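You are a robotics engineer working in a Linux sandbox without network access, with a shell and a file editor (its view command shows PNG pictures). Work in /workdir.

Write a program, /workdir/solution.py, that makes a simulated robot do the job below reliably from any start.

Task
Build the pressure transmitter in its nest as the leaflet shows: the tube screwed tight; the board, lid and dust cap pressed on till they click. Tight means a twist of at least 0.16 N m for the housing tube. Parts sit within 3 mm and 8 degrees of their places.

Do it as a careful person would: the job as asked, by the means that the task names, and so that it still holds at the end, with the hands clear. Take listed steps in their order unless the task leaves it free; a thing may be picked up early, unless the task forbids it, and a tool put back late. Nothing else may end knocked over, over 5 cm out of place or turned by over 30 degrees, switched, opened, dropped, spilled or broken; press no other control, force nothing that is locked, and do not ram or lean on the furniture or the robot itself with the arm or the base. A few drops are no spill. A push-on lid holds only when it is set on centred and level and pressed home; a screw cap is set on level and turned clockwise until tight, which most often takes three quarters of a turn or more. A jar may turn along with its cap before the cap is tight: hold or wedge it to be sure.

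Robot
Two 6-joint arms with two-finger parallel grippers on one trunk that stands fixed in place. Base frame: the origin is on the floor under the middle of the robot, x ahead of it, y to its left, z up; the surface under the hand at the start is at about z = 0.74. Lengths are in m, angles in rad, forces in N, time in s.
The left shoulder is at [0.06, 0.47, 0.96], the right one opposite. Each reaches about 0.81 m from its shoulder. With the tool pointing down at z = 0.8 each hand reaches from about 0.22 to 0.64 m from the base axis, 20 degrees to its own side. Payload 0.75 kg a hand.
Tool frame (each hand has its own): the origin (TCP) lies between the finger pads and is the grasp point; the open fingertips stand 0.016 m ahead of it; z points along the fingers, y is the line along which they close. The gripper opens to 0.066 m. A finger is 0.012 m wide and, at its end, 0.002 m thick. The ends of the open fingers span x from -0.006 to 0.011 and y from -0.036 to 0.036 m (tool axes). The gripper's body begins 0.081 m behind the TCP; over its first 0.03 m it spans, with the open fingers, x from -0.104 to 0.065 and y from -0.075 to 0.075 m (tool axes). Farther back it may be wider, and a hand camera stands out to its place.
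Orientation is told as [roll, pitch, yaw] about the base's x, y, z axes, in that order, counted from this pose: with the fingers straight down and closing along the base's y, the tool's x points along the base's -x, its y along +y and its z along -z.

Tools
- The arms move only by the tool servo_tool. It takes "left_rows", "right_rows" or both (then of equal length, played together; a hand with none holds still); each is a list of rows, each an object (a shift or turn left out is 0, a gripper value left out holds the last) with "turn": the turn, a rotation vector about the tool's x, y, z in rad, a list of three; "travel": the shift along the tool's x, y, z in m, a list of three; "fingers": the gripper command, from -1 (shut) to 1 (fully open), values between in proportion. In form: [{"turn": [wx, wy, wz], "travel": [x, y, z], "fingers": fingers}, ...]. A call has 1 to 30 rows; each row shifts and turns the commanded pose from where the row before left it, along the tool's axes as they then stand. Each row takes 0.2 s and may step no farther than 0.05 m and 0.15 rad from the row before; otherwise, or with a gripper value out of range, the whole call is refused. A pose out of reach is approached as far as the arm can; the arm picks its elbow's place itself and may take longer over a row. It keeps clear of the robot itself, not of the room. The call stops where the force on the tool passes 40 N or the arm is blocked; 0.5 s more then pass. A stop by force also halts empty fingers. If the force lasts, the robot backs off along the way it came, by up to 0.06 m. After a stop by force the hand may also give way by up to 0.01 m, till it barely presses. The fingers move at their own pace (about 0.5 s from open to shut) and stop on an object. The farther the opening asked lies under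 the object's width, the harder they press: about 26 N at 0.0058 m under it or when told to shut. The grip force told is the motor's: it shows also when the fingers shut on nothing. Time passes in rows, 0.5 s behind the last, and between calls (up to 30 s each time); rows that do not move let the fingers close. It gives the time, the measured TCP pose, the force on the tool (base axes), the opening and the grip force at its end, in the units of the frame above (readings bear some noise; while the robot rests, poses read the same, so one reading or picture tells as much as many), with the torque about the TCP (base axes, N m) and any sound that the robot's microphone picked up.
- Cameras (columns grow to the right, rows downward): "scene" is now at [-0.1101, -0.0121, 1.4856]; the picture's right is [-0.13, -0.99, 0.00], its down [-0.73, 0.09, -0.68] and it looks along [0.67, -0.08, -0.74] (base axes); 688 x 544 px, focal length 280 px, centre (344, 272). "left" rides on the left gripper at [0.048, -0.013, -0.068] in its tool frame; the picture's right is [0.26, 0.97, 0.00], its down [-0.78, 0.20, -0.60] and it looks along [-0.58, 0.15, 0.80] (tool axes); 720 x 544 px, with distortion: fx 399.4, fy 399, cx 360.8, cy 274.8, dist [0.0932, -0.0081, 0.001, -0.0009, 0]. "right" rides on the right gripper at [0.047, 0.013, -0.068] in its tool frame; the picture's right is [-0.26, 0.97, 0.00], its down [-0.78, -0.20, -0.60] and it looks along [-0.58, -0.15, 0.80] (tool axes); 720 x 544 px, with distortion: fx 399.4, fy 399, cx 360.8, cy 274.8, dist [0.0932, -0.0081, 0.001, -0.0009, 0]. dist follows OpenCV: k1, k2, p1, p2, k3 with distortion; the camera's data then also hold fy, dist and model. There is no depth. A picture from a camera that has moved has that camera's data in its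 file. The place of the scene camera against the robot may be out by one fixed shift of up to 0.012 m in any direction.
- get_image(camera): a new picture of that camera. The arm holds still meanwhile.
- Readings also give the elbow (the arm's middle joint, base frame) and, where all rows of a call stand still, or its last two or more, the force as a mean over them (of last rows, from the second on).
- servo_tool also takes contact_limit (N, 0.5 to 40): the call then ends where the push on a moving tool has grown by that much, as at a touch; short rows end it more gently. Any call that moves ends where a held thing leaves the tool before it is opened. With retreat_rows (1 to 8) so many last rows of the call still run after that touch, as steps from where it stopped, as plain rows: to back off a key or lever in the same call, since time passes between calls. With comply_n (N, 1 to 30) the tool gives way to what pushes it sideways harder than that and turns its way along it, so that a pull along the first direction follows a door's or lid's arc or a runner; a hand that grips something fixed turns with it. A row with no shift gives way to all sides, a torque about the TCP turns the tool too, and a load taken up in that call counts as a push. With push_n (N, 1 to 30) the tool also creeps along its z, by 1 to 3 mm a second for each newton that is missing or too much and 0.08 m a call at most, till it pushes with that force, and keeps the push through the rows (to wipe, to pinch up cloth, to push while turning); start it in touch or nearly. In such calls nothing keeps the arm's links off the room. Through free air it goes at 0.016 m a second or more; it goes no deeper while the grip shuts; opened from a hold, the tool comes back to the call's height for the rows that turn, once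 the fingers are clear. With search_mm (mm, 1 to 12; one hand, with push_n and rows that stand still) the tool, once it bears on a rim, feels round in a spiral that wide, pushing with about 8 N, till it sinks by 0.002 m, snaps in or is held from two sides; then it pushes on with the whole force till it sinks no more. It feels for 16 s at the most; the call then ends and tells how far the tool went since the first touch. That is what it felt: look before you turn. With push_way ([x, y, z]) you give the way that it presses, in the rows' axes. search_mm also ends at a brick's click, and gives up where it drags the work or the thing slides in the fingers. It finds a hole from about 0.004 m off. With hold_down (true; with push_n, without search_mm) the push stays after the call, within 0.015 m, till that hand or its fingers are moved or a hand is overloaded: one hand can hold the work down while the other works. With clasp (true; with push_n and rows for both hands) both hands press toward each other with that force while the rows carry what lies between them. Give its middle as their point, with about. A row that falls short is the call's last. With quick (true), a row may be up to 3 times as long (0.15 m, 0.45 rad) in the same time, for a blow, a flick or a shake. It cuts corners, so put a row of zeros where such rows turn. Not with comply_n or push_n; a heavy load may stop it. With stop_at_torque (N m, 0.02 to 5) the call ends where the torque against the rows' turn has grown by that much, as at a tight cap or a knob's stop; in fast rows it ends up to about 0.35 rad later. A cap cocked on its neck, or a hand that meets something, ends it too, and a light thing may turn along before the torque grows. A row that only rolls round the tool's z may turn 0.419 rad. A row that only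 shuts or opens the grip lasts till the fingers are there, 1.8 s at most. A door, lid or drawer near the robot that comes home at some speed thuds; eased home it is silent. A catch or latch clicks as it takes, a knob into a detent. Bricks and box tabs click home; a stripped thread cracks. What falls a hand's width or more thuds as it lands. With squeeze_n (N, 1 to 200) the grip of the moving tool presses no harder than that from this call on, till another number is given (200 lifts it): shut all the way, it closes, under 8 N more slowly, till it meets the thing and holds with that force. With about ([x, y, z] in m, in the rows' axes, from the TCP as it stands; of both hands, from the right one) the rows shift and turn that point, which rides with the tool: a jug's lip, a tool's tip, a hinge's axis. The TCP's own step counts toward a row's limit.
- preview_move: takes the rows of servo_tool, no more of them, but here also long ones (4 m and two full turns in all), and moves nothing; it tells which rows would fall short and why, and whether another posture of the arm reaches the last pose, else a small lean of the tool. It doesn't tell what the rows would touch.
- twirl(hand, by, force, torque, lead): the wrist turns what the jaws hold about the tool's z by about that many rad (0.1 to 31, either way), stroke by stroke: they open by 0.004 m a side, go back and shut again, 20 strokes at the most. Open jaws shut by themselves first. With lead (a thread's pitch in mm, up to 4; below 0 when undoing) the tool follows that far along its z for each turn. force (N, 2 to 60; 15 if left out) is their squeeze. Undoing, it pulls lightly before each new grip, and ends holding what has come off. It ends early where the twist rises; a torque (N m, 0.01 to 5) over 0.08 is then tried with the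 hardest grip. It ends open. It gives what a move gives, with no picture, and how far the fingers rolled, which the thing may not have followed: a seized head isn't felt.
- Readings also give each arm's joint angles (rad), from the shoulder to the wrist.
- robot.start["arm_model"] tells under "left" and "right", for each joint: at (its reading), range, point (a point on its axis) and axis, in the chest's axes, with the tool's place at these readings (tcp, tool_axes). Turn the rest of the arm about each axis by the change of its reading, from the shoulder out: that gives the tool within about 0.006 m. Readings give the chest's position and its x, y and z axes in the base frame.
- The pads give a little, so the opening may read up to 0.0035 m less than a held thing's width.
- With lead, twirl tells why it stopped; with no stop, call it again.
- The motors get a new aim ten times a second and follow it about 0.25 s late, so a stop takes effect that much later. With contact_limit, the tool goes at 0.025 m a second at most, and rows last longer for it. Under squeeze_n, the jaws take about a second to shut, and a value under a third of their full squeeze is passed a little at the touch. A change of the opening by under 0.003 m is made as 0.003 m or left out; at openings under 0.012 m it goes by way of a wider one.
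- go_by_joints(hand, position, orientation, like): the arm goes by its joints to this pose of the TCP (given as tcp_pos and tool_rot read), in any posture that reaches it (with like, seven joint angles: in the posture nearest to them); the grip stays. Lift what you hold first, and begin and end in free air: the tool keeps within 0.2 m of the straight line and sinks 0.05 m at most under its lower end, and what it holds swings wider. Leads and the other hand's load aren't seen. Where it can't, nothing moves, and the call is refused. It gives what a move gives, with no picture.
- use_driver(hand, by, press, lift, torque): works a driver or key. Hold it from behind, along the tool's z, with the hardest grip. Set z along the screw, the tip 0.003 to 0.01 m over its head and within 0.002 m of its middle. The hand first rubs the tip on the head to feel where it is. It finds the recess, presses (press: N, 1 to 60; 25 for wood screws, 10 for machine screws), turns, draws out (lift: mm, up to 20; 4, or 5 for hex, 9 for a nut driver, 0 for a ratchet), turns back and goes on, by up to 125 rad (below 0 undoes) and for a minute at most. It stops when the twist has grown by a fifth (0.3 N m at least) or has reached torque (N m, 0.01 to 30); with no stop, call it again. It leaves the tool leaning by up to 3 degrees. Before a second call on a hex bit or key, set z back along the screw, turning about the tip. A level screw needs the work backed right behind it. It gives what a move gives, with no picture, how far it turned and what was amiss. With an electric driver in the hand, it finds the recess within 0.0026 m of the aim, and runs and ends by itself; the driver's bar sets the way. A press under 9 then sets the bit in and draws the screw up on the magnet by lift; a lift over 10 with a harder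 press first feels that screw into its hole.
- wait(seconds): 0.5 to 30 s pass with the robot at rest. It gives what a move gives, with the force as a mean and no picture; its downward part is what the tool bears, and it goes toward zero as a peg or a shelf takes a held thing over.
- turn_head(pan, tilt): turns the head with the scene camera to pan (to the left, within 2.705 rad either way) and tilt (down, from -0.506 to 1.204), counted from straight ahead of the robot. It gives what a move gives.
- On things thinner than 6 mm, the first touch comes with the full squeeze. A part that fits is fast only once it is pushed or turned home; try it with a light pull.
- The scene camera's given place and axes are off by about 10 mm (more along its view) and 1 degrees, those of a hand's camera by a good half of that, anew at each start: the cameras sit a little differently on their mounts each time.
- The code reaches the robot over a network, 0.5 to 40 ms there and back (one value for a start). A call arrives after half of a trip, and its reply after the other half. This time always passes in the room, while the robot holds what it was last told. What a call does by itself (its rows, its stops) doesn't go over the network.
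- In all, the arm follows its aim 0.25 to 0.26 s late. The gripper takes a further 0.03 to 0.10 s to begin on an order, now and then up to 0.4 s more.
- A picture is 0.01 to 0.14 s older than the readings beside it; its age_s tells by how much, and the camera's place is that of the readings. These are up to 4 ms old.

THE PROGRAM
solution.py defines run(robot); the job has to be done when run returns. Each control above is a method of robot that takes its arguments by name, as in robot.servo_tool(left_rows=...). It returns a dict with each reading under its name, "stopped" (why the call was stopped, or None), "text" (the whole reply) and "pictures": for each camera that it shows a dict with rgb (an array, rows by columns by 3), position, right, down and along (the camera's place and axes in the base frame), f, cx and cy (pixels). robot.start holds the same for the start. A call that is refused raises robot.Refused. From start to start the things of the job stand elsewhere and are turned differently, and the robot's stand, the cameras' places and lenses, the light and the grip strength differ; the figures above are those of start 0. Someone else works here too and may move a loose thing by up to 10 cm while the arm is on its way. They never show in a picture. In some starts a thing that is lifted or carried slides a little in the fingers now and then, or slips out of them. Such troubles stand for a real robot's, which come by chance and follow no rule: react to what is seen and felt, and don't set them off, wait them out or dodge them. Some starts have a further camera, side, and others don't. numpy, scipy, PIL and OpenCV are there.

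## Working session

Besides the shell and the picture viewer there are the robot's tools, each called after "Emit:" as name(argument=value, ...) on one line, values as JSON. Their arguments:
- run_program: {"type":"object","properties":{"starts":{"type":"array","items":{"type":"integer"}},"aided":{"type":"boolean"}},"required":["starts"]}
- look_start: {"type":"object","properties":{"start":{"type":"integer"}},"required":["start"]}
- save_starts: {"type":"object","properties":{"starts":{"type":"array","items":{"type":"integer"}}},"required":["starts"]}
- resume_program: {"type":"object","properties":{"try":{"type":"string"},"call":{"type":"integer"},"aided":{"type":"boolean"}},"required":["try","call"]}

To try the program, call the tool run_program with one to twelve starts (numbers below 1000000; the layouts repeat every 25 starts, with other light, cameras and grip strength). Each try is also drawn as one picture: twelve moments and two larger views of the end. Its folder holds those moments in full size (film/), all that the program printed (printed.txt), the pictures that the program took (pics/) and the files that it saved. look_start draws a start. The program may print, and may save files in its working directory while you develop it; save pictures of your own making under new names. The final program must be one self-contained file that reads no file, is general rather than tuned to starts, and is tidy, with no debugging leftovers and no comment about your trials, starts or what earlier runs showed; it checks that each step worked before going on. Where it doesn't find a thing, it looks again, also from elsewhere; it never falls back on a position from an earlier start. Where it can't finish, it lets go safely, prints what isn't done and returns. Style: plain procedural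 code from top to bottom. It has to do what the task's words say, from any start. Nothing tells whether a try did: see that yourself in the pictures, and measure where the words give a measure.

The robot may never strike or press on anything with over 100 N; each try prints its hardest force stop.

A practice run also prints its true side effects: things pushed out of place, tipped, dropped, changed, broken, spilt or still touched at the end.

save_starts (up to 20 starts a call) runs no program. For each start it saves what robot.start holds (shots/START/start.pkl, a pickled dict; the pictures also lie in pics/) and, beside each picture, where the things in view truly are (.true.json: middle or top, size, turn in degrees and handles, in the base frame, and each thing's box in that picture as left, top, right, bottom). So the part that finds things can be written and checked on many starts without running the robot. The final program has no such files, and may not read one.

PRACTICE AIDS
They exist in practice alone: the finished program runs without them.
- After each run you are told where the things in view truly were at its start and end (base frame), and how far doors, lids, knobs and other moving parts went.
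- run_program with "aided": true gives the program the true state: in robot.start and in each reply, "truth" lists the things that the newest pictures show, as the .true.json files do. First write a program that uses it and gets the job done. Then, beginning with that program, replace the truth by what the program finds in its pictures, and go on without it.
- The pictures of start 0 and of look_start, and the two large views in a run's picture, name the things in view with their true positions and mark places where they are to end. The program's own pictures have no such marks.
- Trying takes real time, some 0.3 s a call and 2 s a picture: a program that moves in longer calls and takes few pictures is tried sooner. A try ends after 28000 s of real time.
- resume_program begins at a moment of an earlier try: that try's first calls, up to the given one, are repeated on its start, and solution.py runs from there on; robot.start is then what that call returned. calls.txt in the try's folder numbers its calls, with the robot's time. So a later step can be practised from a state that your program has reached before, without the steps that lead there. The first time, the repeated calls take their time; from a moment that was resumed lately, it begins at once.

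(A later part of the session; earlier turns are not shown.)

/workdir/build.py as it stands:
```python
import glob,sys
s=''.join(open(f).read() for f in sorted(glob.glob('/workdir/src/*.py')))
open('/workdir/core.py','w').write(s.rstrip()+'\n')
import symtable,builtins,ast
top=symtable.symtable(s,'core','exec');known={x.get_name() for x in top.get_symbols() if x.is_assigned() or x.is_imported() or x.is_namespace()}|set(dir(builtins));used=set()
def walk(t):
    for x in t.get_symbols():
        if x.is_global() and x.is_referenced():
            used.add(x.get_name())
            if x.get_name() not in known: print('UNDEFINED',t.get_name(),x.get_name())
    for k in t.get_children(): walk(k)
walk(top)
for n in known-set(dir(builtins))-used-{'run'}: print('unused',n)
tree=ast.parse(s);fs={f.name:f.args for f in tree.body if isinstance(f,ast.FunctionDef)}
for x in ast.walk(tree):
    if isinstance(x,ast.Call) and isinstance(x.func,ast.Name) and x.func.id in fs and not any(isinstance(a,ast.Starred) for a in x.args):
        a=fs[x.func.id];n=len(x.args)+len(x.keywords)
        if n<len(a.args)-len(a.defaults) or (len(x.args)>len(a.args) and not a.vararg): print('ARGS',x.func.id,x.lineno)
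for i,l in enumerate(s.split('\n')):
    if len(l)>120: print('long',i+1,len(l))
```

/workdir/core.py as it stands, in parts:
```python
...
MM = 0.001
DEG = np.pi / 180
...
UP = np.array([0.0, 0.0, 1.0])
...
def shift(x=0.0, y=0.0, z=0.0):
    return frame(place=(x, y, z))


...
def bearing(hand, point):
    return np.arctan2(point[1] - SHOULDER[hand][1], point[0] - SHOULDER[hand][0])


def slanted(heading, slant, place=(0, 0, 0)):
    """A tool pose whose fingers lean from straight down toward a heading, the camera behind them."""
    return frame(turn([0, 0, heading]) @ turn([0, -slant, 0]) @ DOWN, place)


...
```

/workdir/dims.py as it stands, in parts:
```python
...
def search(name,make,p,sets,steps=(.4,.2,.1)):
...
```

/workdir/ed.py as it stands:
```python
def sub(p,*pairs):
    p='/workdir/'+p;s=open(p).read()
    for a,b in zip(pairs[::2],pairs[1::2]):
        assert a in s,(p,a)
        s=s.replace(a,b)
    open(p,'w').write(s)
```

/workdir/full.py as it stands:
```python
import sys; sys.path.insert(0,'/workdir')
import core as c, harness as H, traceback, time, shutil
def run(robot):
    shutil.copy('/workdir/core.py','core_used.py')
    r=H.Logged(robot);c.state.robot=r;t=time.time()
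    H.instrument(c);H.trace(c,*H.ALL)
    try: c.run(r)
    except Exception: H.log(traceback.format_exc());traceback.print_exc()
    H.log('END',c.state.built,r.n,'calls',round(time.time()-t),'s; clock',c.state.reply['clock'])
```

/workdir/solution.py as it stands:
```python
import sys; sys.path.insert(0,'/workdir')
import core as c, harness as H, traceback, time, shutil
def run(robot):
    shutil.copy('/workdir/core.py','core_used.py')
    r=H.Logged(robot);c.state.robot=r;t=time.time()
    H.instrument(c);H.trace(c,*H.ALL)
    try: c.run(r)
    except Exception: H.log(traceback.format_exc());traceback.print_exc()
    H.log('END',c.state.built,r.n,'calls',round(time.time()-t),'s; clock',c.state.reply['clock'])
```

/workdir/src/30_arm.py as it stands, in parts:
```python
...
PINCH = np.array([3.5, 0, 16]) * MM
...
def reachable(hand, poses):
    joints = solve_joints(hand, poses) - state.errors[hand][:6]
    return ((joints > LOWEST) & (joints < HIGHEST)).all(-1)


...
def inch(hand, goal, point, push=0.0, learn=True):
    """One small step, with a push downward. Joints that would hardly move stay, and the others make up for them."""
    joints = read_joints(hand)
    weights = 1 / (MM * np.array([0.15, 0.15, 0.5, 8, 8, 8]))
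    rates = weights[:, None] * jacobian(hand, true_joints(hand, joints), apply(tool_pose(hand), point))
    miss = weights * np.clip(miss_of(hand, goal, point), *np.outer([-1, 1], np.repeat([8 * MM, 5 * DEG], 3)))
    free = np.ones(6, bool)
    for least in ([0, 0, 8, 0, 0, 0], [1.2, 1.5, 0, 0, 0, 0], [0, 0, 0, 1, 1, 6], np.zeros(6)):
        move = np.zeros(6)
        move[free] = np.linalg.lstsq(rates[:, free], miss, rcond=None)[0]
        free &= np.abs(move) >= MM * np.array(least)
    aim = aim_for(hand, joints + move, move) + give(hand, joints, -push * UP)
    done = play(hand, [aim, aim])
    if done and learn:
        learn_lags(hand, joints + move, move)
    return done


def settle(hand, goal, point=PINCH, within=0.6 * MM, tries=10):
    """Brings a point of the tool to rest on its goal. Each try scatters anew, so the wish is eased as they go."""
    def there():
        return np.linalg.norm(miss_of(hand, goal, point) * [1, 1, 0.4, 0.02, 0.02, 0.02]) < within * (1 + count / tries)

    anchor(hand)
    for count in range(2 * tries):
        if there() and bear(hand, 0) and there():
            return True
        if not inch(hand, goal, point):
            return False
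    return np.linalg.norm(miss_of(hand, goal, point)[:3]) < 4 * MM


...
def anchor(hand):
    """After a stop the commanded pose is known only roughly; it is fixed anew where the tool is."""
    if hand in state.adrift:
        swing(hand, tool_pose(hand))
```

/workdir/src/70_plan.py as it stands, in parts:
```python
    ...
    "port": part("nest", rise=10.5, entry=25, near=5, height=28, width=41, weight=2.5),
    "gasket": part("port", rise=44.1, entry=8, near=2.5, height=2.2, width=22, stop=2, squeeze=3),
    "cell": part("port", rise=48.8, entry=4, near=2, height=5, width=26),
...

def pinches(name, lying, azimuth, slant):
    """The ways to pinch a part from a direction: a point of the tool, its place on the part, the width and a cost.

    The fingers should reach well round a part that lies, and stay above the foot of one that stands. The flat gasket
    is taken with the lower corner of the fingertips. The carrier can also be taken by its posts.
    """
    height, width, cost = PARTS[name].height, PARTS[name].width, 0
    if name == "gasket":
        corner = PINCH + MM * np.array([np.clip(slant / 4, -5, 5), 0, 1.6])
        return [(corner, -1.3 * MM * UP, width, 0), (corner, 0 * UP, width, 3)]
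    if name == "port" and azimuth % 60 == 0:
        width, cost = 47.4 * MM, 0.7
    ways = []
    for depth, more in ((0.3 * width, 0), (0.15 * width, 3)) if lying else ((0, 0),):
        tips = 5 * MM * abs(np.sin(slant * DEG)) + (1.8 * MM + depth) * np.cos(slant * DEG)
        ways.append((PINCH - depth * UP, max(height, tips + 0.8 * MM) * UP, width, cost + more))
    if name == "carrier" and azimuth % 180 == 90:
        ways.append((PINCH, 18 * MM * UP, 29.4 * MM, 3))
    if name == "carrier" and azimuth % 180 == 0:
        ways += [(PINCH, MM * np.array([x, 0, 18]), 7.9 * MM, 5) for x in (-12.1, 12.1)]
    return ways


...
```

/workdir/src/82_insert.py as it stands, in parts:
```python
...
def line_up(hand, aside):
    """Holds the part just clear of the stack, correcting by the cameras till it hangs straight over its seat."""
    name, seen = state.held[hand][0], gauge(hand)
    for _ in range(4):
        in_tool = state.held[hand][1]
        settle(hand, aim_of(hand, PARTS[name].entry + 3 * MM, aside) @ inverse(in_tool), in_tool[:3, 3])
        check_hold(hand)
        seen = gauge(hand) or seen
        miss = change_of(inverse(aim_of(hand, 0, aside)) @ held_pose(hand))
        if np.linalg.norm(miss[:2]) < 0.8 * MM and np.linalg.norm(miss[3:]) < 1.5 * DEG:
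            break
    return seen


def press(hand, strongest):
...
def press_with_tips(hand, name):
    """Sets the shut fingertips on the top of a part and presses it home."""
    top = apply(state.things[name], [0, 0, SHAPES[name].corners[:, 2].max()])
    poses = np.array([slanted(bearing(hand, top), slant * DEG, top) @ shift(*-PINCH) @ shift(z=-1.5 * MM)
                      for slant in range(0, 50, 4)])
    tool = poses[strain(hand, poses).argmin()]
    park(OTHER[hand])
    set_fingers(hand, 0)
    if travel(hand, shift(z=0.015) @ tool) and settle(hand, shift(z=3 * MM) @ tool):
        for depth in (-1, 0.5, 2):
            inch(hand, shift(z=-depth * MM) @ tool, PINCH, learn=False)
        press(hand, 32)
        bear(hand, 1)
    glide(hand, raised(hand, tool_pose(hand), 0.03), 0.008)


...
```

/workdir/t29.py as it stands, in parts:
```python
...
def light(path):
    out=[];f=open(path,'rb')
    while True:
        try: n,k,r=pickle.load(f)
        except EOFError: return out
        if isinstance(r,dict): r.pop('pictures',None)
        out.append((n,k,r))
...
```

```bash
cd /workdir && cat src/20_shapes.py | sed -n 1,74p; awk '$1>=965 && $1<=990' runs/052_start62/log.txt | cut -c1-220; echo; awk '$1>=680 && $1<=705' runs/052_start65/log.txt | cut -c1-220
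```

```text
# ---------------------------------------------------------------- shapes

def lathe(profile, sides=36, at=(0, 0), phase=0.0):
    """The corners of a round solid, from (diameter, height) pairs."""
    a = phase + np.arange(sides) * 2 * np.pi / sides
    return np.vstack([np.c_[at[0] + d / 2 * np.cos(a), at[1] + d / 2 * np.sin(a), np.full(sides, z)]
                      for d, z in profile])


def disc(diameter, low, high, sides=36, at=(0, 0)):
    return lathe([(diameter, low), (diameter, high)], sides, at)


def hexagon(*profile):
    """A six-sided solid, from (width across flats, height) pairs."""
    return lathe([(flats / np.cos(30 * DEG), z) for flats, z in profile], 6, phase=30 * DEG)


def block(xs, ys, zs):
    return np.array(list(itertools.product(xs, ys, zs)), float)


def shape(*solids, crease=56):
    """A union of convex solids: their face planes, and each edge with the two faces that meet in it.

    Edges show in a picture on the outline, and where the faces meet at more than the crease angle.
    """
    ends, faces, planes = [], [], []
    for corners in solids:
        hull = ConvexHull(corners * MM)
        equations = hull.equations
        planes.append(equations[np.unique(equations.round(6), axis=0, return_index=True)[1]])
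        for i, j in np.ndindex(hull.neighbors.shape):
            k = hull.neighbors[i, j]
            if k > i and equations[i, :3] @ equations[k, :3] < 0.9999:
                ends.append(hull.points[np.delete(hull.simplices[i], j)])
                faces.append(equations[[i, k]])
    faces = np.array(faces)
    corners = np.vstack(solids) * MM
    middle = (corners.min(0) + corners.max(0)) / 2
    return SimpleNamespace(solids=[s * MM for s in solids], corners=corners, planes=planes, ends=np.array(ends),
                           faces=faces, sharp=(faces[:, 0, :3] * faces[:, 1, :3]).sum(1) < np.cos(crease * DEG),
                           middle=middle, radius=np.linalg.norm(corners - middle, axis=1).max())


SHAPES = {
    "nest": shape(block((-54.9, 54.9), (-42, 42), (0, 8.2)), hexagon((59.1, 8.2), (59.1, 35.2)),
                  hexagon((41.7, 35.2), (41.7, 35.23)),
                  *[disc(9.6, 8.2, 11.5, 16, (x, y)) for x in (-45, 45) for y in (-32, 32)]),
    "holder": shape(block((-65, 65), (-30, 30), (0, 21.6)), disc(22.4, 21.6, 21.63, 24, (-36, 0)),
                    disc(15.9, 21.6, 30, 20, (10, 0)), disc(11, 30, 34.5, 20, (10, 0)),
                    block((30, 60), (-6, 6), (21.6, 30.4))),
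    "port": shape(disc(20.8, 0, 17.9), hexagon((39.4, 17.9), (41.4, 19.2), (41.4, 32.9), (39.4, 34.2)),
                  lathe([(34.2, 34.2), (34.2, 42.9), (31.8, 44)]), lathe([(12.2, 44), (12.2, 50.8), (9.6, 52.2)], 24),
                  disc(2.6, 52.2, 52.23, 12), crease=40),
    "gasket": shape(lathe([(17.6 + 4.4 * np.cos(a), 2.2 + 2.2 * np.sin(a)) for a in np.arange(-3, 4) * 30 * DEG])),
    "cell": shape(lathe([(25.9, 0), (25.9, 13), (24.7, 13.6)]), disc(16.8, 13.6, 13.63), disc(8, 13.63, 13.66, 24),
                  disc(12.6, -0.03, 0, 24)),
    "carrier": shape(disc(31.9, 0, 10.9), disc(26.4, -0.03, 0),
                     *[block((9.5 * s, 14.7 * s), (-3.95, 3.95), (10.9, 24.8)) for s in (-1, 1)]),
    "board": shape(block((-12, 12), (-0.8, 0.8), (0, 37.6))),
    "tube": shape(lathe([(41.5, 0), (41.5, 11.4), (40, 12)]), disc(40, 12, 80), disc(34, 80, 80.03),
                  disc(35, -0.03, 0)),
    "lid": shape(disc(32, 0, 6.9), lathe([(39.7, 6.9), (39.7, 15.3), (36.8, 17)]),
                 lathe([(11.9, 17), (11.9, 28), (10.4, 28.8)], 24)),
    "cap": shape(lathe([(18.9, 0), (18.9, 0.9), (17.2, 14.7), (15.6, 15.7)]), disc(12.8, -0.03, 0, 24)),
    "finger": shape(np.array([[-1.5, 0, 17], [8.5, 0, 17.8], [-1.5, 2, 17], [8.5, 2, 17.5], [-26, 7, -50],
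                              [36, 7, -50], [-26, 30, -50], [36, 32, -50], [14.3, 17.3, -15]])),
}

# The three straight edges that the hand's camera sees of a fingertip, in the tool frame with the fingers shut.
TIP_EDGES = MM * np.array([[(0.5, -0.09, 17.25), (6.5, 0.03, 17.48)], [(-3.31, 0.24, 13.8), (-13.69, 3.13, -15)],
                           [(8.29, 3.11, 14.55), (12.94, 13.05, -8.4)]])
965 inch right True [-0.9  0.2 -0.6 -0.4  5.7  3.4] z896.6 push 0 F[-5.5, -4.7, -1.5] w0.0
966 bear right True (0,) z[448.74 -53.21 898.43] F[-5.0, -5.8, -2.1] twist -0.01 w0.0
966 settle right True 24 calls [-0.6  0.3 -2.3  0.9  4.4  3.3]
967 inch right True [-2.2 -1.9 -0.7  2.1 -2.3 12.7] z894.8 push 0 F[-9.5, -12.1, 3.1] w0.0
968 inch right True [-0.7 -2.  -2.3 -3.3 -2.1  0.1] z894.9 push 0 F[10.7, 11.6, 0.0] w0.0
969 inch right True [-0.7 -1.5 -3.6 -2.5  5.6 -2.6] z894.7 push 0 F[12.5, 12.7, 1.7] w0.0
982 HEARD  snap
982 play right False stopped in row 5 (right hand): the force on the tool passed its limit at 40 N (the readings are from after the stop); the commanded pose is now the measured one
983 bear right True (1,) z[446.29 -53.52 893.96] F[-6.0, -7.0, -1.8] twist 0.00 w0.0
984 press_with_tips right  
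990 inspect  True cap rel [  0.1  -0.1   0.2 -17.2 -12.7   0.1] sup 0.96 TRUE [450 -50 883] yaw 141.0 tilt 0
990 fasten  True cap
990 note_built   cap

680 inch right True [ 0.2  0.8 -0.3  7.  -3.7  0.1] z895.9 push 0 F[-3.3, -3.9, -2.0] w0.0
681 inch right True [-1.2 -1.1 -1.3 -2.3  4.3 -0.3] z897.0 push 0 F[6.1, 8.0, 1.1] w0.0
682 inch right True [-0.6  0.2 -1.   3.7  1.5 -0.5] z896.7 push 0 F[5.9, 6.1, -0.5] w0.0
683 bear right True (0,) z[453.47   0.1  896.69] F[-2.8, -3.6, -2.9] twist 0.00 w0.0
683 settle right True 5 calls [-0.4  0.6 -1.   5.9 -0.  -0.4]
684 inch right True [-0.9 -0.1 -1.8 -2.1  6.  -0.1] z895.5 push 0 F[8.6, 8.5, 5.4] w0.0
685 inch right True [-0.7 -0.  -3.4 -4.9  3.8  1.2] z895.5 push 0 F[-1.9, -1.0, 5.5] w0.0
686 inch right True [-0.9 -0.2 -5.  -5.2  4.1  1.2] z895.7 push 0 F[-4.0, -4.9, 4.9] w0.0
699 play right False stopped in row 5 (right hand): the force on the tool passed its limit at 40 N (the readings are from after the stop); the commanded pose is now the measured one
700 bear right True (1,) z[451.17  -1.6  895.11] F[-0.9, -1.8, -1.5] twist 0.01 w0.0
701 press_with_tips right  
```

```bash
cd /workdir && cat > t35.py <<'EOF'
import sys,numpy as np
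from t29 import light
for spec in sys.argv[1:]:
    run,a,b=spec.split(':');L=light(f'runs/{run}/replies.pkl')
    for i in range(int(a),int(b)+1):
        n,k,r=L[i]
        if n!='servo_tool': print(i,n);continue
        h='left' if 'left_rows' in k else 'right';rows=k[h+'_rows']
        print(i,h,len(rows),'rows',[round(1000*np.linalg.norm(x['travel'])) for x in rows],np.round(np.array(r[h+'_tcp_pos'])*1000,1),r[h+'_wrist_force'],'q',r[h+'_joint angles'],'w',r[h+'_opening'],(r['stopped'] or '')[:50],r['text'].partition('heard:')[2][:20].replace('\n',' '))
EOF
python3 t35.py 052_start62:968:986 052_start65:684:703
```

```text
968 right 2 rows [18, 0] [448.3 -44.7 912.5] [10.7, 11.6, 0.0] q [0.822, 0.672, 0.0, 1.07, 0.03, 1.164, -0.052] w 0.0  
969 right 2 rows [3, 0] [448.2 -45.2 912.3] [12.5, 12.7, 1.7] q [0.824, 0.667, 0.0, 1.08, 0.024, 1.154, -0.052] w 0.0  
970 right 4 rows [23, 0, 0, 8] [447.6 -45.2 912. ] [0.9, 0.5, 3.9] q [0.824, 0.668, 0.0, 1.075, 0.021, 1.162, -0.045] w 0.0  
971 right 4 rows [11, 0, 0, 11] [447.3 -45.2 912. ] [-8.5, -9.5, 0.3] q [0.826, 0.672, 0.0, 1.072, 0.017, 1.168, -0.044] w 0.0  
972 right 4 rows [15, 0, 0, 15] [447.8 -45.  911.3] [-1.3, -1.7, 7.1] q [0.826, 0.674, 0.0, 1.07, 0.017, 1.168, -0.044] w 0.0  
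973 right 4 rows [19, 0, 0, 19] [448.1 -44.6 911.8] [8.2, 8.8, 9.9] q [0.826, 0.67, 0.0, 1.075, 0.017, 1.157, -0.045] w 0.0  
974 right 4 rows [23, 0, 0, 23] [446.1 -46.1 911.8] [-3.4, -4.2, 3.1] q [0.826, 0.668, 0.0, 1.077, 0.017, 1.168, -0.045] w 0.0  
975 right 4 rows [26, 0, 0, 26] [447.2 -45.2 912. ] [-3.0, -1.9, 3.5] q [0.826, 0.672, 0.0, 1.072, 0.021, 1.168, -0.047] w 0.0  
976 right 4 rows [30, 0, 0, 30] [447.2 -46.  912. ] [-9.3, -8.5, -0.5] q [0.824, 0.674, 0.0, 1.068, 0.019, 1.173, -0.051] w 0.0  
977 right 4 rows [34, 0, 0, 34] [448.4 -44.6 911.9] [-6.4, -8.0, 2.1] q [0.824, 0.681, 0.0, 1.056, 0.021, 1.178, -0.051] w 0.0  
978 right 4 rows [38, 0, 0, 38] [446.7 -46.3 911.6] [-7.2, -7.2, 3.0] q [0.826, 0.665, 0.0, 1.084, 0.017, 1.157, -0.047] w 0.0  
979 right 4 rows [42, 0, 0, 42] [446.3 -46.3 911.6] [-5.0, -4.1, 5.1] q [0.826, 0.663, 0.0, 1.087, 0.019, 1.157, -0.051] w 0.0  
980 right 6 rows [23, 23, 0, 0, 23, 23] [447.2 -45.4 911.9] [-7.9, -9.4, 3.8] q [0.826, 0.667, 0.0, 1.08, 0.019, 1.159, -0.047] w 0.0  
981 right 6 rows [25, 25, 0, 0, 25, 25] [446.1 -45.9 912. ] [-7.0, -7.1, 2.9] q [0.826, 0.668, 0.0, 1.077, 0.019, 1.168, -0.045] w 0.0  
982 right 6 rows [27, 27, 0, 0, 27, 27] [446.  -47.5 911.4] [-1.5, -2.0, -0.5] q [0.824, 0.668, 0.0, 1.08, 0.019, 1.169, -0.049] w 0.0 stopped in row 5 (right hand): the force on the to  snap stops so far: 
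983 right 3 rows [3, 0, 0] [445.7 -47.1 911.5] [-6.0, -7.0, -1.8] q [0.824, 0.668, 0.0, 1.079, 0.021, 1.169, -0.049] w 0.0  
984 right 10 rows [7, 7, 7, 7, 7, 7, 6, 6, 6, 0] [445.9 -44.2 959. ] [0.9, 1.8, -5.4] q [0.824, 0.628, 0.0, 0.995, 0.031, 1.264, -0.054] w 0.0  
985 right 1 rows [0] [446.  -44.2 962.1] [7.4, 7.8, -1.1] q [0.824, 0.623, 0.0, 0.993, 0.031, 1.264, -0.054] w 0.066  
986 go_by_joints
684 right 2 rows [7, 0] [449.7  -4.5 909.8] [8.6, 8.5, 5.4] q [0.873, 0.677, 0.0, 1.108, 0.005, 0.948, 0.007] w 0.0  
685 right 2 rows [8, 0] [449.6  -4.6 909.8] [-1.9, -1.0, 5.5] q [0.871, 0.675, 0.0, 1.11, 0.009, 0.946, 0.007] w 0.0  
686 right 2 rows [1, 0] [449.7  -4.5 909.9] [-4.0, -4.9, 4.9] q [0.871, 0.675, 0.0, 1.108, 0.009, 0.946, 0.007] w 0.0  
687 right 4 rows [5, 0, 0, 9] [449.7  -4.5 909.8] [-1.7, -0.9, 4.1] q [0.873, 0.675, 0.0, 1.108, 0.005, 0.946, 0.007] w 0.0  
688 right 4 rows [13, 0, 0, 13] [449.3  -5.  909.9] [-7.3, -9.9, 1.0] q [0.873, 0.675, 0.0, 1.108, 0.009, 0.951, 0.007] w 0.0  
689 right 4 rows [18, 0, 0, 18] [449.7  -4.5 909.9] [-0.2, 1.0, 4.1] q [0.873, 0.677, 0.0, 1.108, 0.007, 0.948, 0.009] w 0.0  
690 right 4 rows [22, 0, 0, 22] [449.7  -4.7 909.7] [-2.8, -2.9, 4.7] q [0.873, 0.677, 0.0, 1.108, 0.007, 0.948, 0.007] w 0.0  
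691 right 4 rows [27, 0, 0, 27] [449.6  -4.8 909.8] [-6.4, -7.4, 2.2] q [0.873, 0.679, 0.0, 1.103, 0.005, 0.955, 0.007] w 0.0  
692 right 4 rows [31, 0, 0, 31] [449.9  -4.6 909.8] [-2.9, -2.1, 4.6] q [0.873, 0.679, 0.0, 1.105, 0.007, 0.951, 0.005] w 0.0  
693 right 4 rows [36, 0, 0, 36] [449.2  -5.1 909.9] [-5.5, -5.7, 3.2] q [0.873, 0.675, 0.0, 1.108, 0.007, 0.951, 0.005] w 0.0  
694 right 4 rows [40, 0, 0, 40] [449.7  -4.9 909.8] [-5.6, -6.3, 1.1] q [0.871, 0.675, 0.0, 1.108, 0.009, 0.948, 0.003] w 0.0  
695 right 4 rows [45, 0, 0, 45] [448.9  -5.9 909.6] [-2.5, -2.9, 4.9] q [0.871, 0.674, 0.0, 1.114, 0.009, 0.948, 0.002] w 0.0  
696 right 6 rows [25, 25, 0, 0, 25, 25] [448.5  -5.8 909.9] [-4.4, -5.4, 2.2] q [0.871, 0.672, 0.0, 1.114, 0.009, 0.948, 0.002] w 0.0  
697 right 6 rows [27, 27, 0, 0, 27, 27] [448.8  -5.  910.3] [-2.6, -2.2, 1.1] q [0.873, 0.674, 0.0, 1.11, 0.01, 0.949, 0.002] w 0.0  
698 right 6 rows [29, 29, 0, 0, 29, 29] [448.8  -4.9 909.9] [-5.3, -6.4, 2.7] q [0.873, 0.675, 0.0, 1.11, 0.007, 0.948, 0.002] w 0.0  
699 right 6 rows [32, 31, 0, 0, 31, 32] [447.3  -6.4 909.5] [3.6, 5.2, 2.4] q [0.874, 0.674, 0.0, 1.112, 0.003, 0.96, 0.009] w 0.0 stopped in row 5 (right hand): the force on the to 
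700 right 3 rows [5, 0, 0] [447.   -6.8 909.5] [-0.9, -1.8, -1.5] q [0.873, 0.674, 0.0, 1.11, 0.005, 0.963, 0.009] w 0.0  
701 right 9 rows [8, 8, 8, 8, 6, 6, 6, 6, 0] [447.6  -5.6 952.1] [1.4, 1.1, -5.2] q [0.873, 0.634, 0.0, 1.045, 0.009, 1.045, 0.007] w 0.0  
702 right 1 rows [0] [447.7  -5.6 954.1] [5.3, 6.1, -2.6] q [0.873, 0.63, 0.0, 1.044, 0.009, 1.045, 0.007] w 0.066  
703 go_by_joints
```

```bash
cd /workdir && awk '$1>=640' runs/052_start65/log.txt | grep -v " inch " | cut -c1-220; python3 t35.py 052_start65:650:675 | cut -c1-200
```

```text
port     [0.46 0.23 0.76] [ 3.05  1.96 -2.44] lean 90.0/90 dyaw -89.5
gasket   [0.37 0.2  0.77] [ 2.14  1.62 -1.09] lean 0.2/0 dyaw 0.0
cell     [0.52 0.11 0.75] [ 2.9   2.9  -0.68] lean 0.1/0 dyaw 0.0
carrier  [ 0.52 -0.12  0.75] [3.38 0.27 0.24] lean 0.3/0 dyaw -0.2
board    [0.37 0.16 0.78] [ 2.34  1.65 -1.23] lean 0.2/0 dyaw -0.0
tube     [ 0.41 -0.29  0.76] [ 4.22 -0.21 -2.35] lean 91.7/91 dyaw -0.6
lid      [0.49 0.18 0.75] [ 2.32  2.52 -0.18] lean 0.0/0 dyaw -0.0
cap      [ 0.43 -0.18  0.75] [ 2.41 -0.24 -0.18] lean 0.0/0 dyaw 0.0
holder   [0.36 0.21 0.76] [ 2.82  1.59 -1.06] lean 0.2/0 dyaw -0.0
== checkpoint stock after call 67
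== checkpoint port after call 173
== checkpoint gasket after call 212
== checkpoint cell after call 263
== checkpoint carrier after call 317
== checkpoint board after call 371
== checkpoint tube after call 552
== checkpoint lid after call 612
643 bear right True (0,) z[454.54   0.75 894.06] F[9.6, 11.8, 2.4] twist 0.02 w17.1
646 bear right True (0,) z[453.57  -0.46 897.07] F[-0.2, -0.6, -2.9] twist 0.01 w17.1
649 bear right True (0,) z[453.9    0.25 897.26] F[2.6, 3.5, -1.0] twist 0.01 w17.1
649 settle right True 10 calls [ 0.3  0.4 -0.3 -3.2 -0.3  2.3]
651 gauge right True rel [ -0.3  -0.3  15.4 -11.1  10.8   0. ] intool [ 3.62  0.86 17.71] axis [-330.    4. -944.] sup 0.91
651 line_up right True 
661 lower right  10 calls left 1.2
667 bear right True (1,) z[454.48   0.39 881.82] F[2.4, 3.0, 6.1] twist 0.02 w17.1
669 insert right  
674 inspect  True cap rel [ -0.   -0.2   1.4   1.1 -23.5   0.1] sup 0.93 TRUE [450   0 885] yaw 1.0 tilt 0
677 set_fingers right True -> 0.0 25.6N
683 bear right True (0,) z[453.47   0.1  896.69] F[-2.8, -3.6, -2.9] twist 0.00 w0.0
683 settle right True 5 calls [-0.4  0.6 -1.   5.9 -0.  -0.4]
699 play right False stopped in row 5 (right hand): the force on the tool passed its limit at 40 N (the readings are from after the stop); the commanded pose is now the measured one
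700 bear right True (1,) z[451.17  -1.6  895.11] F[-0.9, -1.8, -1.5] twist 0.01 w0.0
701 press_with_tips right  
707 inspect  True cap rel [  0.3   0.3   1.4   1.8 -31.5   0.1] sup 0.93 TRUE [450   0 885] yaw 0.0 tilt 0
710 set_fingers right True -> 0.0 25.8N
714 bear right True (0,) z[453.87   1.26 896.1 ] F[0.4, 0.5, -1.1] twist 0.03 w0.0
714 settle right True 3 calls [-0.5 -0.1 -0.4  1.6 -0.   1.8]
726 HEARD  snap
727 bear right True (1,) z[453.29   0.67 894.58] F[-7.9, -9.6, 1.4] twist 0.02 w0.0
728 press_with_tips right  
733 inspect  True cap rel [  0.2   0.1   0.2   4.6 -30.7   0.1] sup 0.98 TRUE [450   0 883] yaw -1.0 tilt 0
733 fasten  True cap
733 note_built   cap
== checkpoint cap after call 733
END ['port', 'gasket', 'cell', 'carrier', 'board', 'tube', 'lid', 'cap'] 737 calls 1433 s; clock 1096.2
650 get_image
651 get_image
652 right 2 rows [5, 0] [449.4  -4.9 910.4] [12.3, 15.4, -0.5] q [0.88, 0.745, 0.0, 0.956, -0.019, 1.124, 0.108] w 0.0171  
653 right 2 rows [19, 0] [450.5  -4.1 909.1] [-2.6, -2.8, 2.6] q [0.88, 0.747, 0.0, 0.962, -0.021, 1.11, 0.108] w 0.0171  
654 right 2 rows [2, 0] [451.2  -3.5 908.3] [1.4, 0.6, 2.7] q [0.88, 0.749, 0.0, 0.962, -0.021, 1.105, 0.108] w 0.0171  
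655 right 2 rows [2, 0] [450.6  -3.3 907.3] [-2.1, -1.8, 2.8] q [0.878, 0.749, 0.0, 0.965, -0.016, 1.105, 0.105] w 0.0171  
656 right 2 rows [2, 0] [450.4  -4.4 903.3] [-4.7, -8.0, 0.0] q [0.88, 0.756, 0.0, 0.965, -0.021, 1.107, 0.106] w 0.0171  
657 right 2 rows [3, 0] [450.   -4.3 899.7] [-4.6, -5.6, 1.1] q [0.88, 0.761, 0.0, 0.963, -0.021, 1.107, 0.106] w 0.0171  
658 right 2 rows [15, 0] [450.3  -4.9 898.2] [10.8, 13.5, -1.4] q [0.88, 0.756, 0.0, 0.981, -0.024, 1.087, 0.106] w 0.0171  
659 right 2 rows [19, 0] [450.9  -3.9 897.8] [-3.2, -3.6, 4.6] q [0.88, 0.756, 0.0, 0.983, -0.021, 1.08, 0.105] w 0.0171  
660 right 2 rows [1, 0] [450.9  -3.8 897.7] [-3.3, -3.1, 4.3] q [0.88, 0.756, 0.0, 0.983, -0.021, 1.08, 0.105] w 0.0171  
661 right 2 rows [4, 0] [450.9  -3.9 897.7] [-8.1, -9.2, 4.3] q [0.88, 0.756, 0.0, 0.983, -0.021, 1.08, 0.105] w 0.0171  
662 right 4 rows [3, 0, 0, 9] [451.   -3.7 897.6] [-4.2, -3.8, 4.0] q [0.88, 0.756, 0.0, 0.983, -0.021, 1.08, 0.105] w 0.0171  
663 right 4 rows [13, 0, 0, 13] [451.1  -3.7 897.5] [-4.7, -5.7, 4.1] q [0.88, 0.756, 0.0, 0.984, -0.021, 1.079, 0.105] w 0.0171  
664 right 4 rows [17, 0, 0, 17] [450.9  -3.9 897.7] [-8.0, -9.0, 0.3] q [0.88, 0.756, 0.0, 0.983, -0.021, 1.082, 0.103] w 0.0171  
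665 right 4 rows [21, 0, 0, 21] [451.   -3.7 897.7] [0.4, 1.8, 3.8] q [0.88, 0.756, 0.0, 0.983, -0.023, 1.08, 0.103] w 0.0171  
666 right 4 rows [25, 0, 0, 25] [450.5  -4.3 896.5] [-1.0, -1.0, 3.0] q [0.88, 0.759, 0.0, 0.979, -0.021, 1.086, 0.101] w 0.0171  
667 right 3 rows [3, 0, 0] [451.   -3.8 896.5] [2.4, 3.0, 6.1] q [0.88, 0.759, 0.0, 0.981, -0.021, 1.08, 0.101] w 0.0171  
668 right 1 rows [0] [450.8  -3.4 896.6] [1.8, 2.4, -0.2] q [0.88, 0.759, 0.0, 0.981, -0.021, 1.082, 0.101] w 0.0281  
669 right 9 rows [7, 7, 7, 7, 7, 6, 6, 6, 0] [451.   -3.3 920.4] [1.1, 1.1, -5.0] q [0.88, 0.749, 0.0, 0.92, -0.021, 1.155, 0.094] w 0.0281  
670 right 1 rows [0] [451.   -3.  921.4] [2.2, 2.2, -4.4] q [0.88, 0.747, 0.0, 0.918, -0.021, 1.155, 0.094] w 0.066  
671 right 9 rows [6, 7, 14, 19, 24, 28, 5, 0, 0] [389.6 -54.7 899.6] [4.9, 5.8, -2.3] q [0.904, 0.387, 0.0, 1.674, -0.024, 0.574, 0.059] w 0.066  
672 left 8 rows [13, 11, 15, 12, 12, 6, 0, 0] [400.1  66.5 904.7] [-4.6, 4.3, -2.1] q [0.812, 0.379, 0.0, 1.672, 0.278, 0.611, -0.485] w 0.066  
673 get_image
674 get_image
675 left 21 rows [13, 11, 29, 29, 29, 28, 28, 28, 28, 27, 27, 27, 26, 26, 26, 25, 25, 24, 3, 0, 0] [ 300.5  450.8 1000.3] [5.1, -0.5, 0.9] q [0.094, -0.372, 0.0, 2.149, -0.017, 1.36, -0.017] w 0.066  
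```

```bash
cd /workdir && cat > t36.py <<'EOF'
import sys,glob,re
# how many pulses press_with_tips needed
for p in sorted(sum([glob.glob(f'runs/{g}/log.txt') for g in sys.argv[1:]],[])):
    name=None;last=None;out=[];snap=None
    for l in open(p):
        w=l.split()
        if len(w)<3 or not w[0].isdigit(): continue
        if w[1]=='plan': name=w[2]
        if w[1]=='inch': last=int(w[0]);tag='t' if w[-1]=='w0.0' else 'g'
        if w[1]=='HEARD' and 'snap' in l: out.append(f"{name}:{tag}{2+2*(int(w[0])-last) if int(w[0])-last>0 else 0}")
        if w[1]=='press_with_tips': out.append('T')
    print(p[5:16],' '.join(out))
EOF
python3 t36.py '051*' '052*'
```

```text
051_start48 board:g6 lid:g16 cap:g12
051_start50 board:g4 lid:g6 cap:t18 T
051_start51 board:g6 lid:g6 cap:t18 T
051_start52 board:g6 lid:g12 cap:g12
051_start53 board:g4 lid:g10 cap:t10 T
051_start54 board:g8 lid:g14 cap:t14 T
051_start55 board:g4 lid:g8 cap:t12 T
051_start56 board:g6 lid:g16 cap:g10
051_start57 board:g10 lid:g10 cap:t10 T
051_start58 board:g12 lid:g16 cap:t12 T
051_start59 board:g8 lid:g16 cap:t16 T
051_start60 board:g6 lid:g10 cap:t30 T
052_start61 board:g8 lid:g10 cap:t14 T
052_start62 board:g8 lid:g18 cap:t28 T
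052_start63 board:g6 lid:g10 cap:t16 T
052_start64 board:g8 lid:g14 cap:t14 T
052_start65 board:g4 lid:g20 T cap:t20 T
052_start70 board:g6 lid:g16 cap:t14 T
052_start73 board:g4 lid:g10 cap:g10
052_start74 board:g6 lid:g14 cap:t14 T
052_start80 board:g4 lid:g10 cap:t20 T
052_start81 board:g10 lid:g20 cap:g10
052_start83 board:g4 lid:g6 cap:g12
052_start84 board:g8 lid:g20 cap:g6
```

```bash
cd /workdir && cat > t37.py <<'EOF'
import sys,glob,re,numpy as np
rows=[]
for p in sorted(sum([glob.glob(f'runs/{g}/log.txt') for g in sys.argv[1:]],[])):
    name=None;g=None
    for l in open(p):
        w=l.split()
        if len(w)<3 or not w[0].isdigit(): continue
        if w[1]=='plan': name=w[2]
        if w[1]=='gauge': g=np.array(re.search(r'rel \[([^\]]*)\]',l).group(1).split(),float)
        if w[1]=='line_up' and g is not None: rows.append((p[5:16],w[0],name,np.hypot(*g[:2]),np.degrees(np.linalg.norm(g[3:])/1000),w[3] if len(w)>3 else ''))
        if w[1]=='settle' and 'False' in l: print(p[5:16],name,l.strip())
print(len(rows))
for r in rows:
    if r[3]>1.9 or r[4]>2.2 or r[5]!='True': print(r)
EOF
python3 t37.py '04[3-9]*' '05*'
```

```text
044_start69 board 447 settle right False 13 calls [ 0.3  0.3  4.1  4.7 -4.8  2.9]
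047_start92 None 274 settle right False 21 calls [-1.2 -1.4 -4.9 -7.1  7.1  3.7]
047_start92 None 487 settle right False 23 calls [-0.8 -1.2 -3.8 -4.7  6.2 -3.2]
052_start62 gasket 277 settle left False 18 calls [  4.7 -22.9  11.9  -5.4  -3.3  -0.9]
052_start62 gasket 300 settle left False 21 calls [ 18.3 -73.7   0.9  -4.1   0.5  -0.6]
052_start62 gasket 322 settle left False 20 calls [  29.1 -115.8   -0.6   -2.5   -1.2   -6.3]
408
('046_start82', '185', 'gasket', np.float64(0.223606797749979), np.float64(6.486686963833503), 'RAISED')
('046_start82', '485', 'board', np.float64(1.9416487838947598), np.float64(0.41241022901245844), 'True')
('047_start92', '628', None, np.float64(2.1633307652783937), np.float64(0.40327438125869314), 'True')
('052_start62', '324', 'gasket', np.float64(119.29333594128383), np.float64(4.622693654477598), 'True')
('052_start62', '389', 'gasket', np.float64(0.8246211251235321), np.float64(4.317734066066621), 'True')
```

```bash
cd /workdir && python3 - <<'EOF'
from ed import sub
sub('src/30_arm.py','''        free &= np.abs(move) >= MM * np.array(least)
''','''        free &= np.abs(move) >= MM * np.array(least)
    move /= max(1, np.abs(move).max() / 0.12)
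''','''    anchor(hand)
    for count in range(2 * tries):
''','''    if not reachable(hand, goal):
        return False
    anchor(hand)
    for count in range(2 * tries):
''')
sub('src/82_insert.py','''    """Holds the part just clear of the stack, correcting by the cameras till it hangs straight over its seat."""
''','''    """Holds the part just clear of the stack and corrects by the cameras. Tells whether it hangs over its seat."""
''','''            break
    return seen
''','''            break
    return seen and np.linalg.norm(miss[:2]) < 3 * MM and np.linalg.norm(miss[3:]) < 6 * DEG
''','''slant * DEG, top) @ shift(*-PINCH) @ shift(z=-1.5 * MM)
                      for slant in range(0, 50, 4)])''','''slant * DEG, top) @ shift(*-lower_corner(slant))
                      for slant in range(0, 50, 4)])''')
sub('src/70_plan.py','''rise=44.1, entry=8,''','''rise=44.1, entry=10,''','''def pinches(name, lying, azimuth, slant):''','''def lower_corner(slant):
    """The point of the fingertips that is lowest at a slant, which is given in degrees."""
    return PINCH + MM * np.array([np.clip(slant / 4, -5, 5), 0, 1.6])


def pinches(name, lying, azimuth, slant):''','''        corner = PINCH + MM * np.array([np.clip(slant / 4, -5, 5), 0, 1.6])
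        return [(corner, -1.3 * MM * UP, width, 0), (corner, 0 * UP, width, 3)]''','''        return [(lower_corner(slant), -1.3 * MM * UP, width, 0), (lower_corner(slant), 0 * UP, width, 3)]''')
EOF
python3 build.py; grep -n "def press_with_tips" -A16 src/82_insert.py
```

```text
87:def press_with_tips(hand, name):
88-    """Sets the shut fingertips on the top of a part and presses it home."""
89-    top = apply(state.things[name], [0, 0, SHAPES[name].corners[:, 2].max()])
90-    poses = np.array([slanted(bearing(hand, top), slant * DEG, top) @ shift(*-lower_corner(slant))
91-                      for slant in range(0, 50, 4)])
92-    tool = poses[strain(hand, poses).argmin()]
93-    park(OTHER[hand])
94-    set_fingers(hand, 0)
95-    if travel(hand, shift(z=0.015) @ tool) and settle(hand, shift(z=3 * MM) @ tool):
96-        for depth in (-1, 0.5, 2):
97-            inch(hand, shift(z=-depth * MM) @ tool, PINCH, learn=False)
98-        press(hand, 32)
99-        bear(hand, 1)
100-    glide(hand, raised(hand, tool_pose(hand), 0.03), 0.008)
101-
102-
103-def insert(hand, goal):
```

```bash
cd /workdir && python3 - <<'EOF'
from ed import sub
sub('src/82_insert.py','''    """Sets the shut fingertips on the top of a part and presses it home."""''','''    """Presses a part home with the lower corner of the shut fingertips, the thin board with their middle."""''',
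'''    poses = np.array([slanted(bearing(hand, top), slant * DEG, top) @ shift(*-lower_corner(slant))
                      for slant in range(0, 50, 4)])''','''    poses = np.array([slanted(bearing(hand, top), slant * DEG, top) @ shift(*-lower_corner(slant * (name != "board")))
                      for slant in range(0, 50, 4)])''','for depth in (-1, 0.5, 2):','for depth in (-1, 1, 3):')
EOF
python3 build.py; cp full.py solution.py
```

```text
(no output)
```

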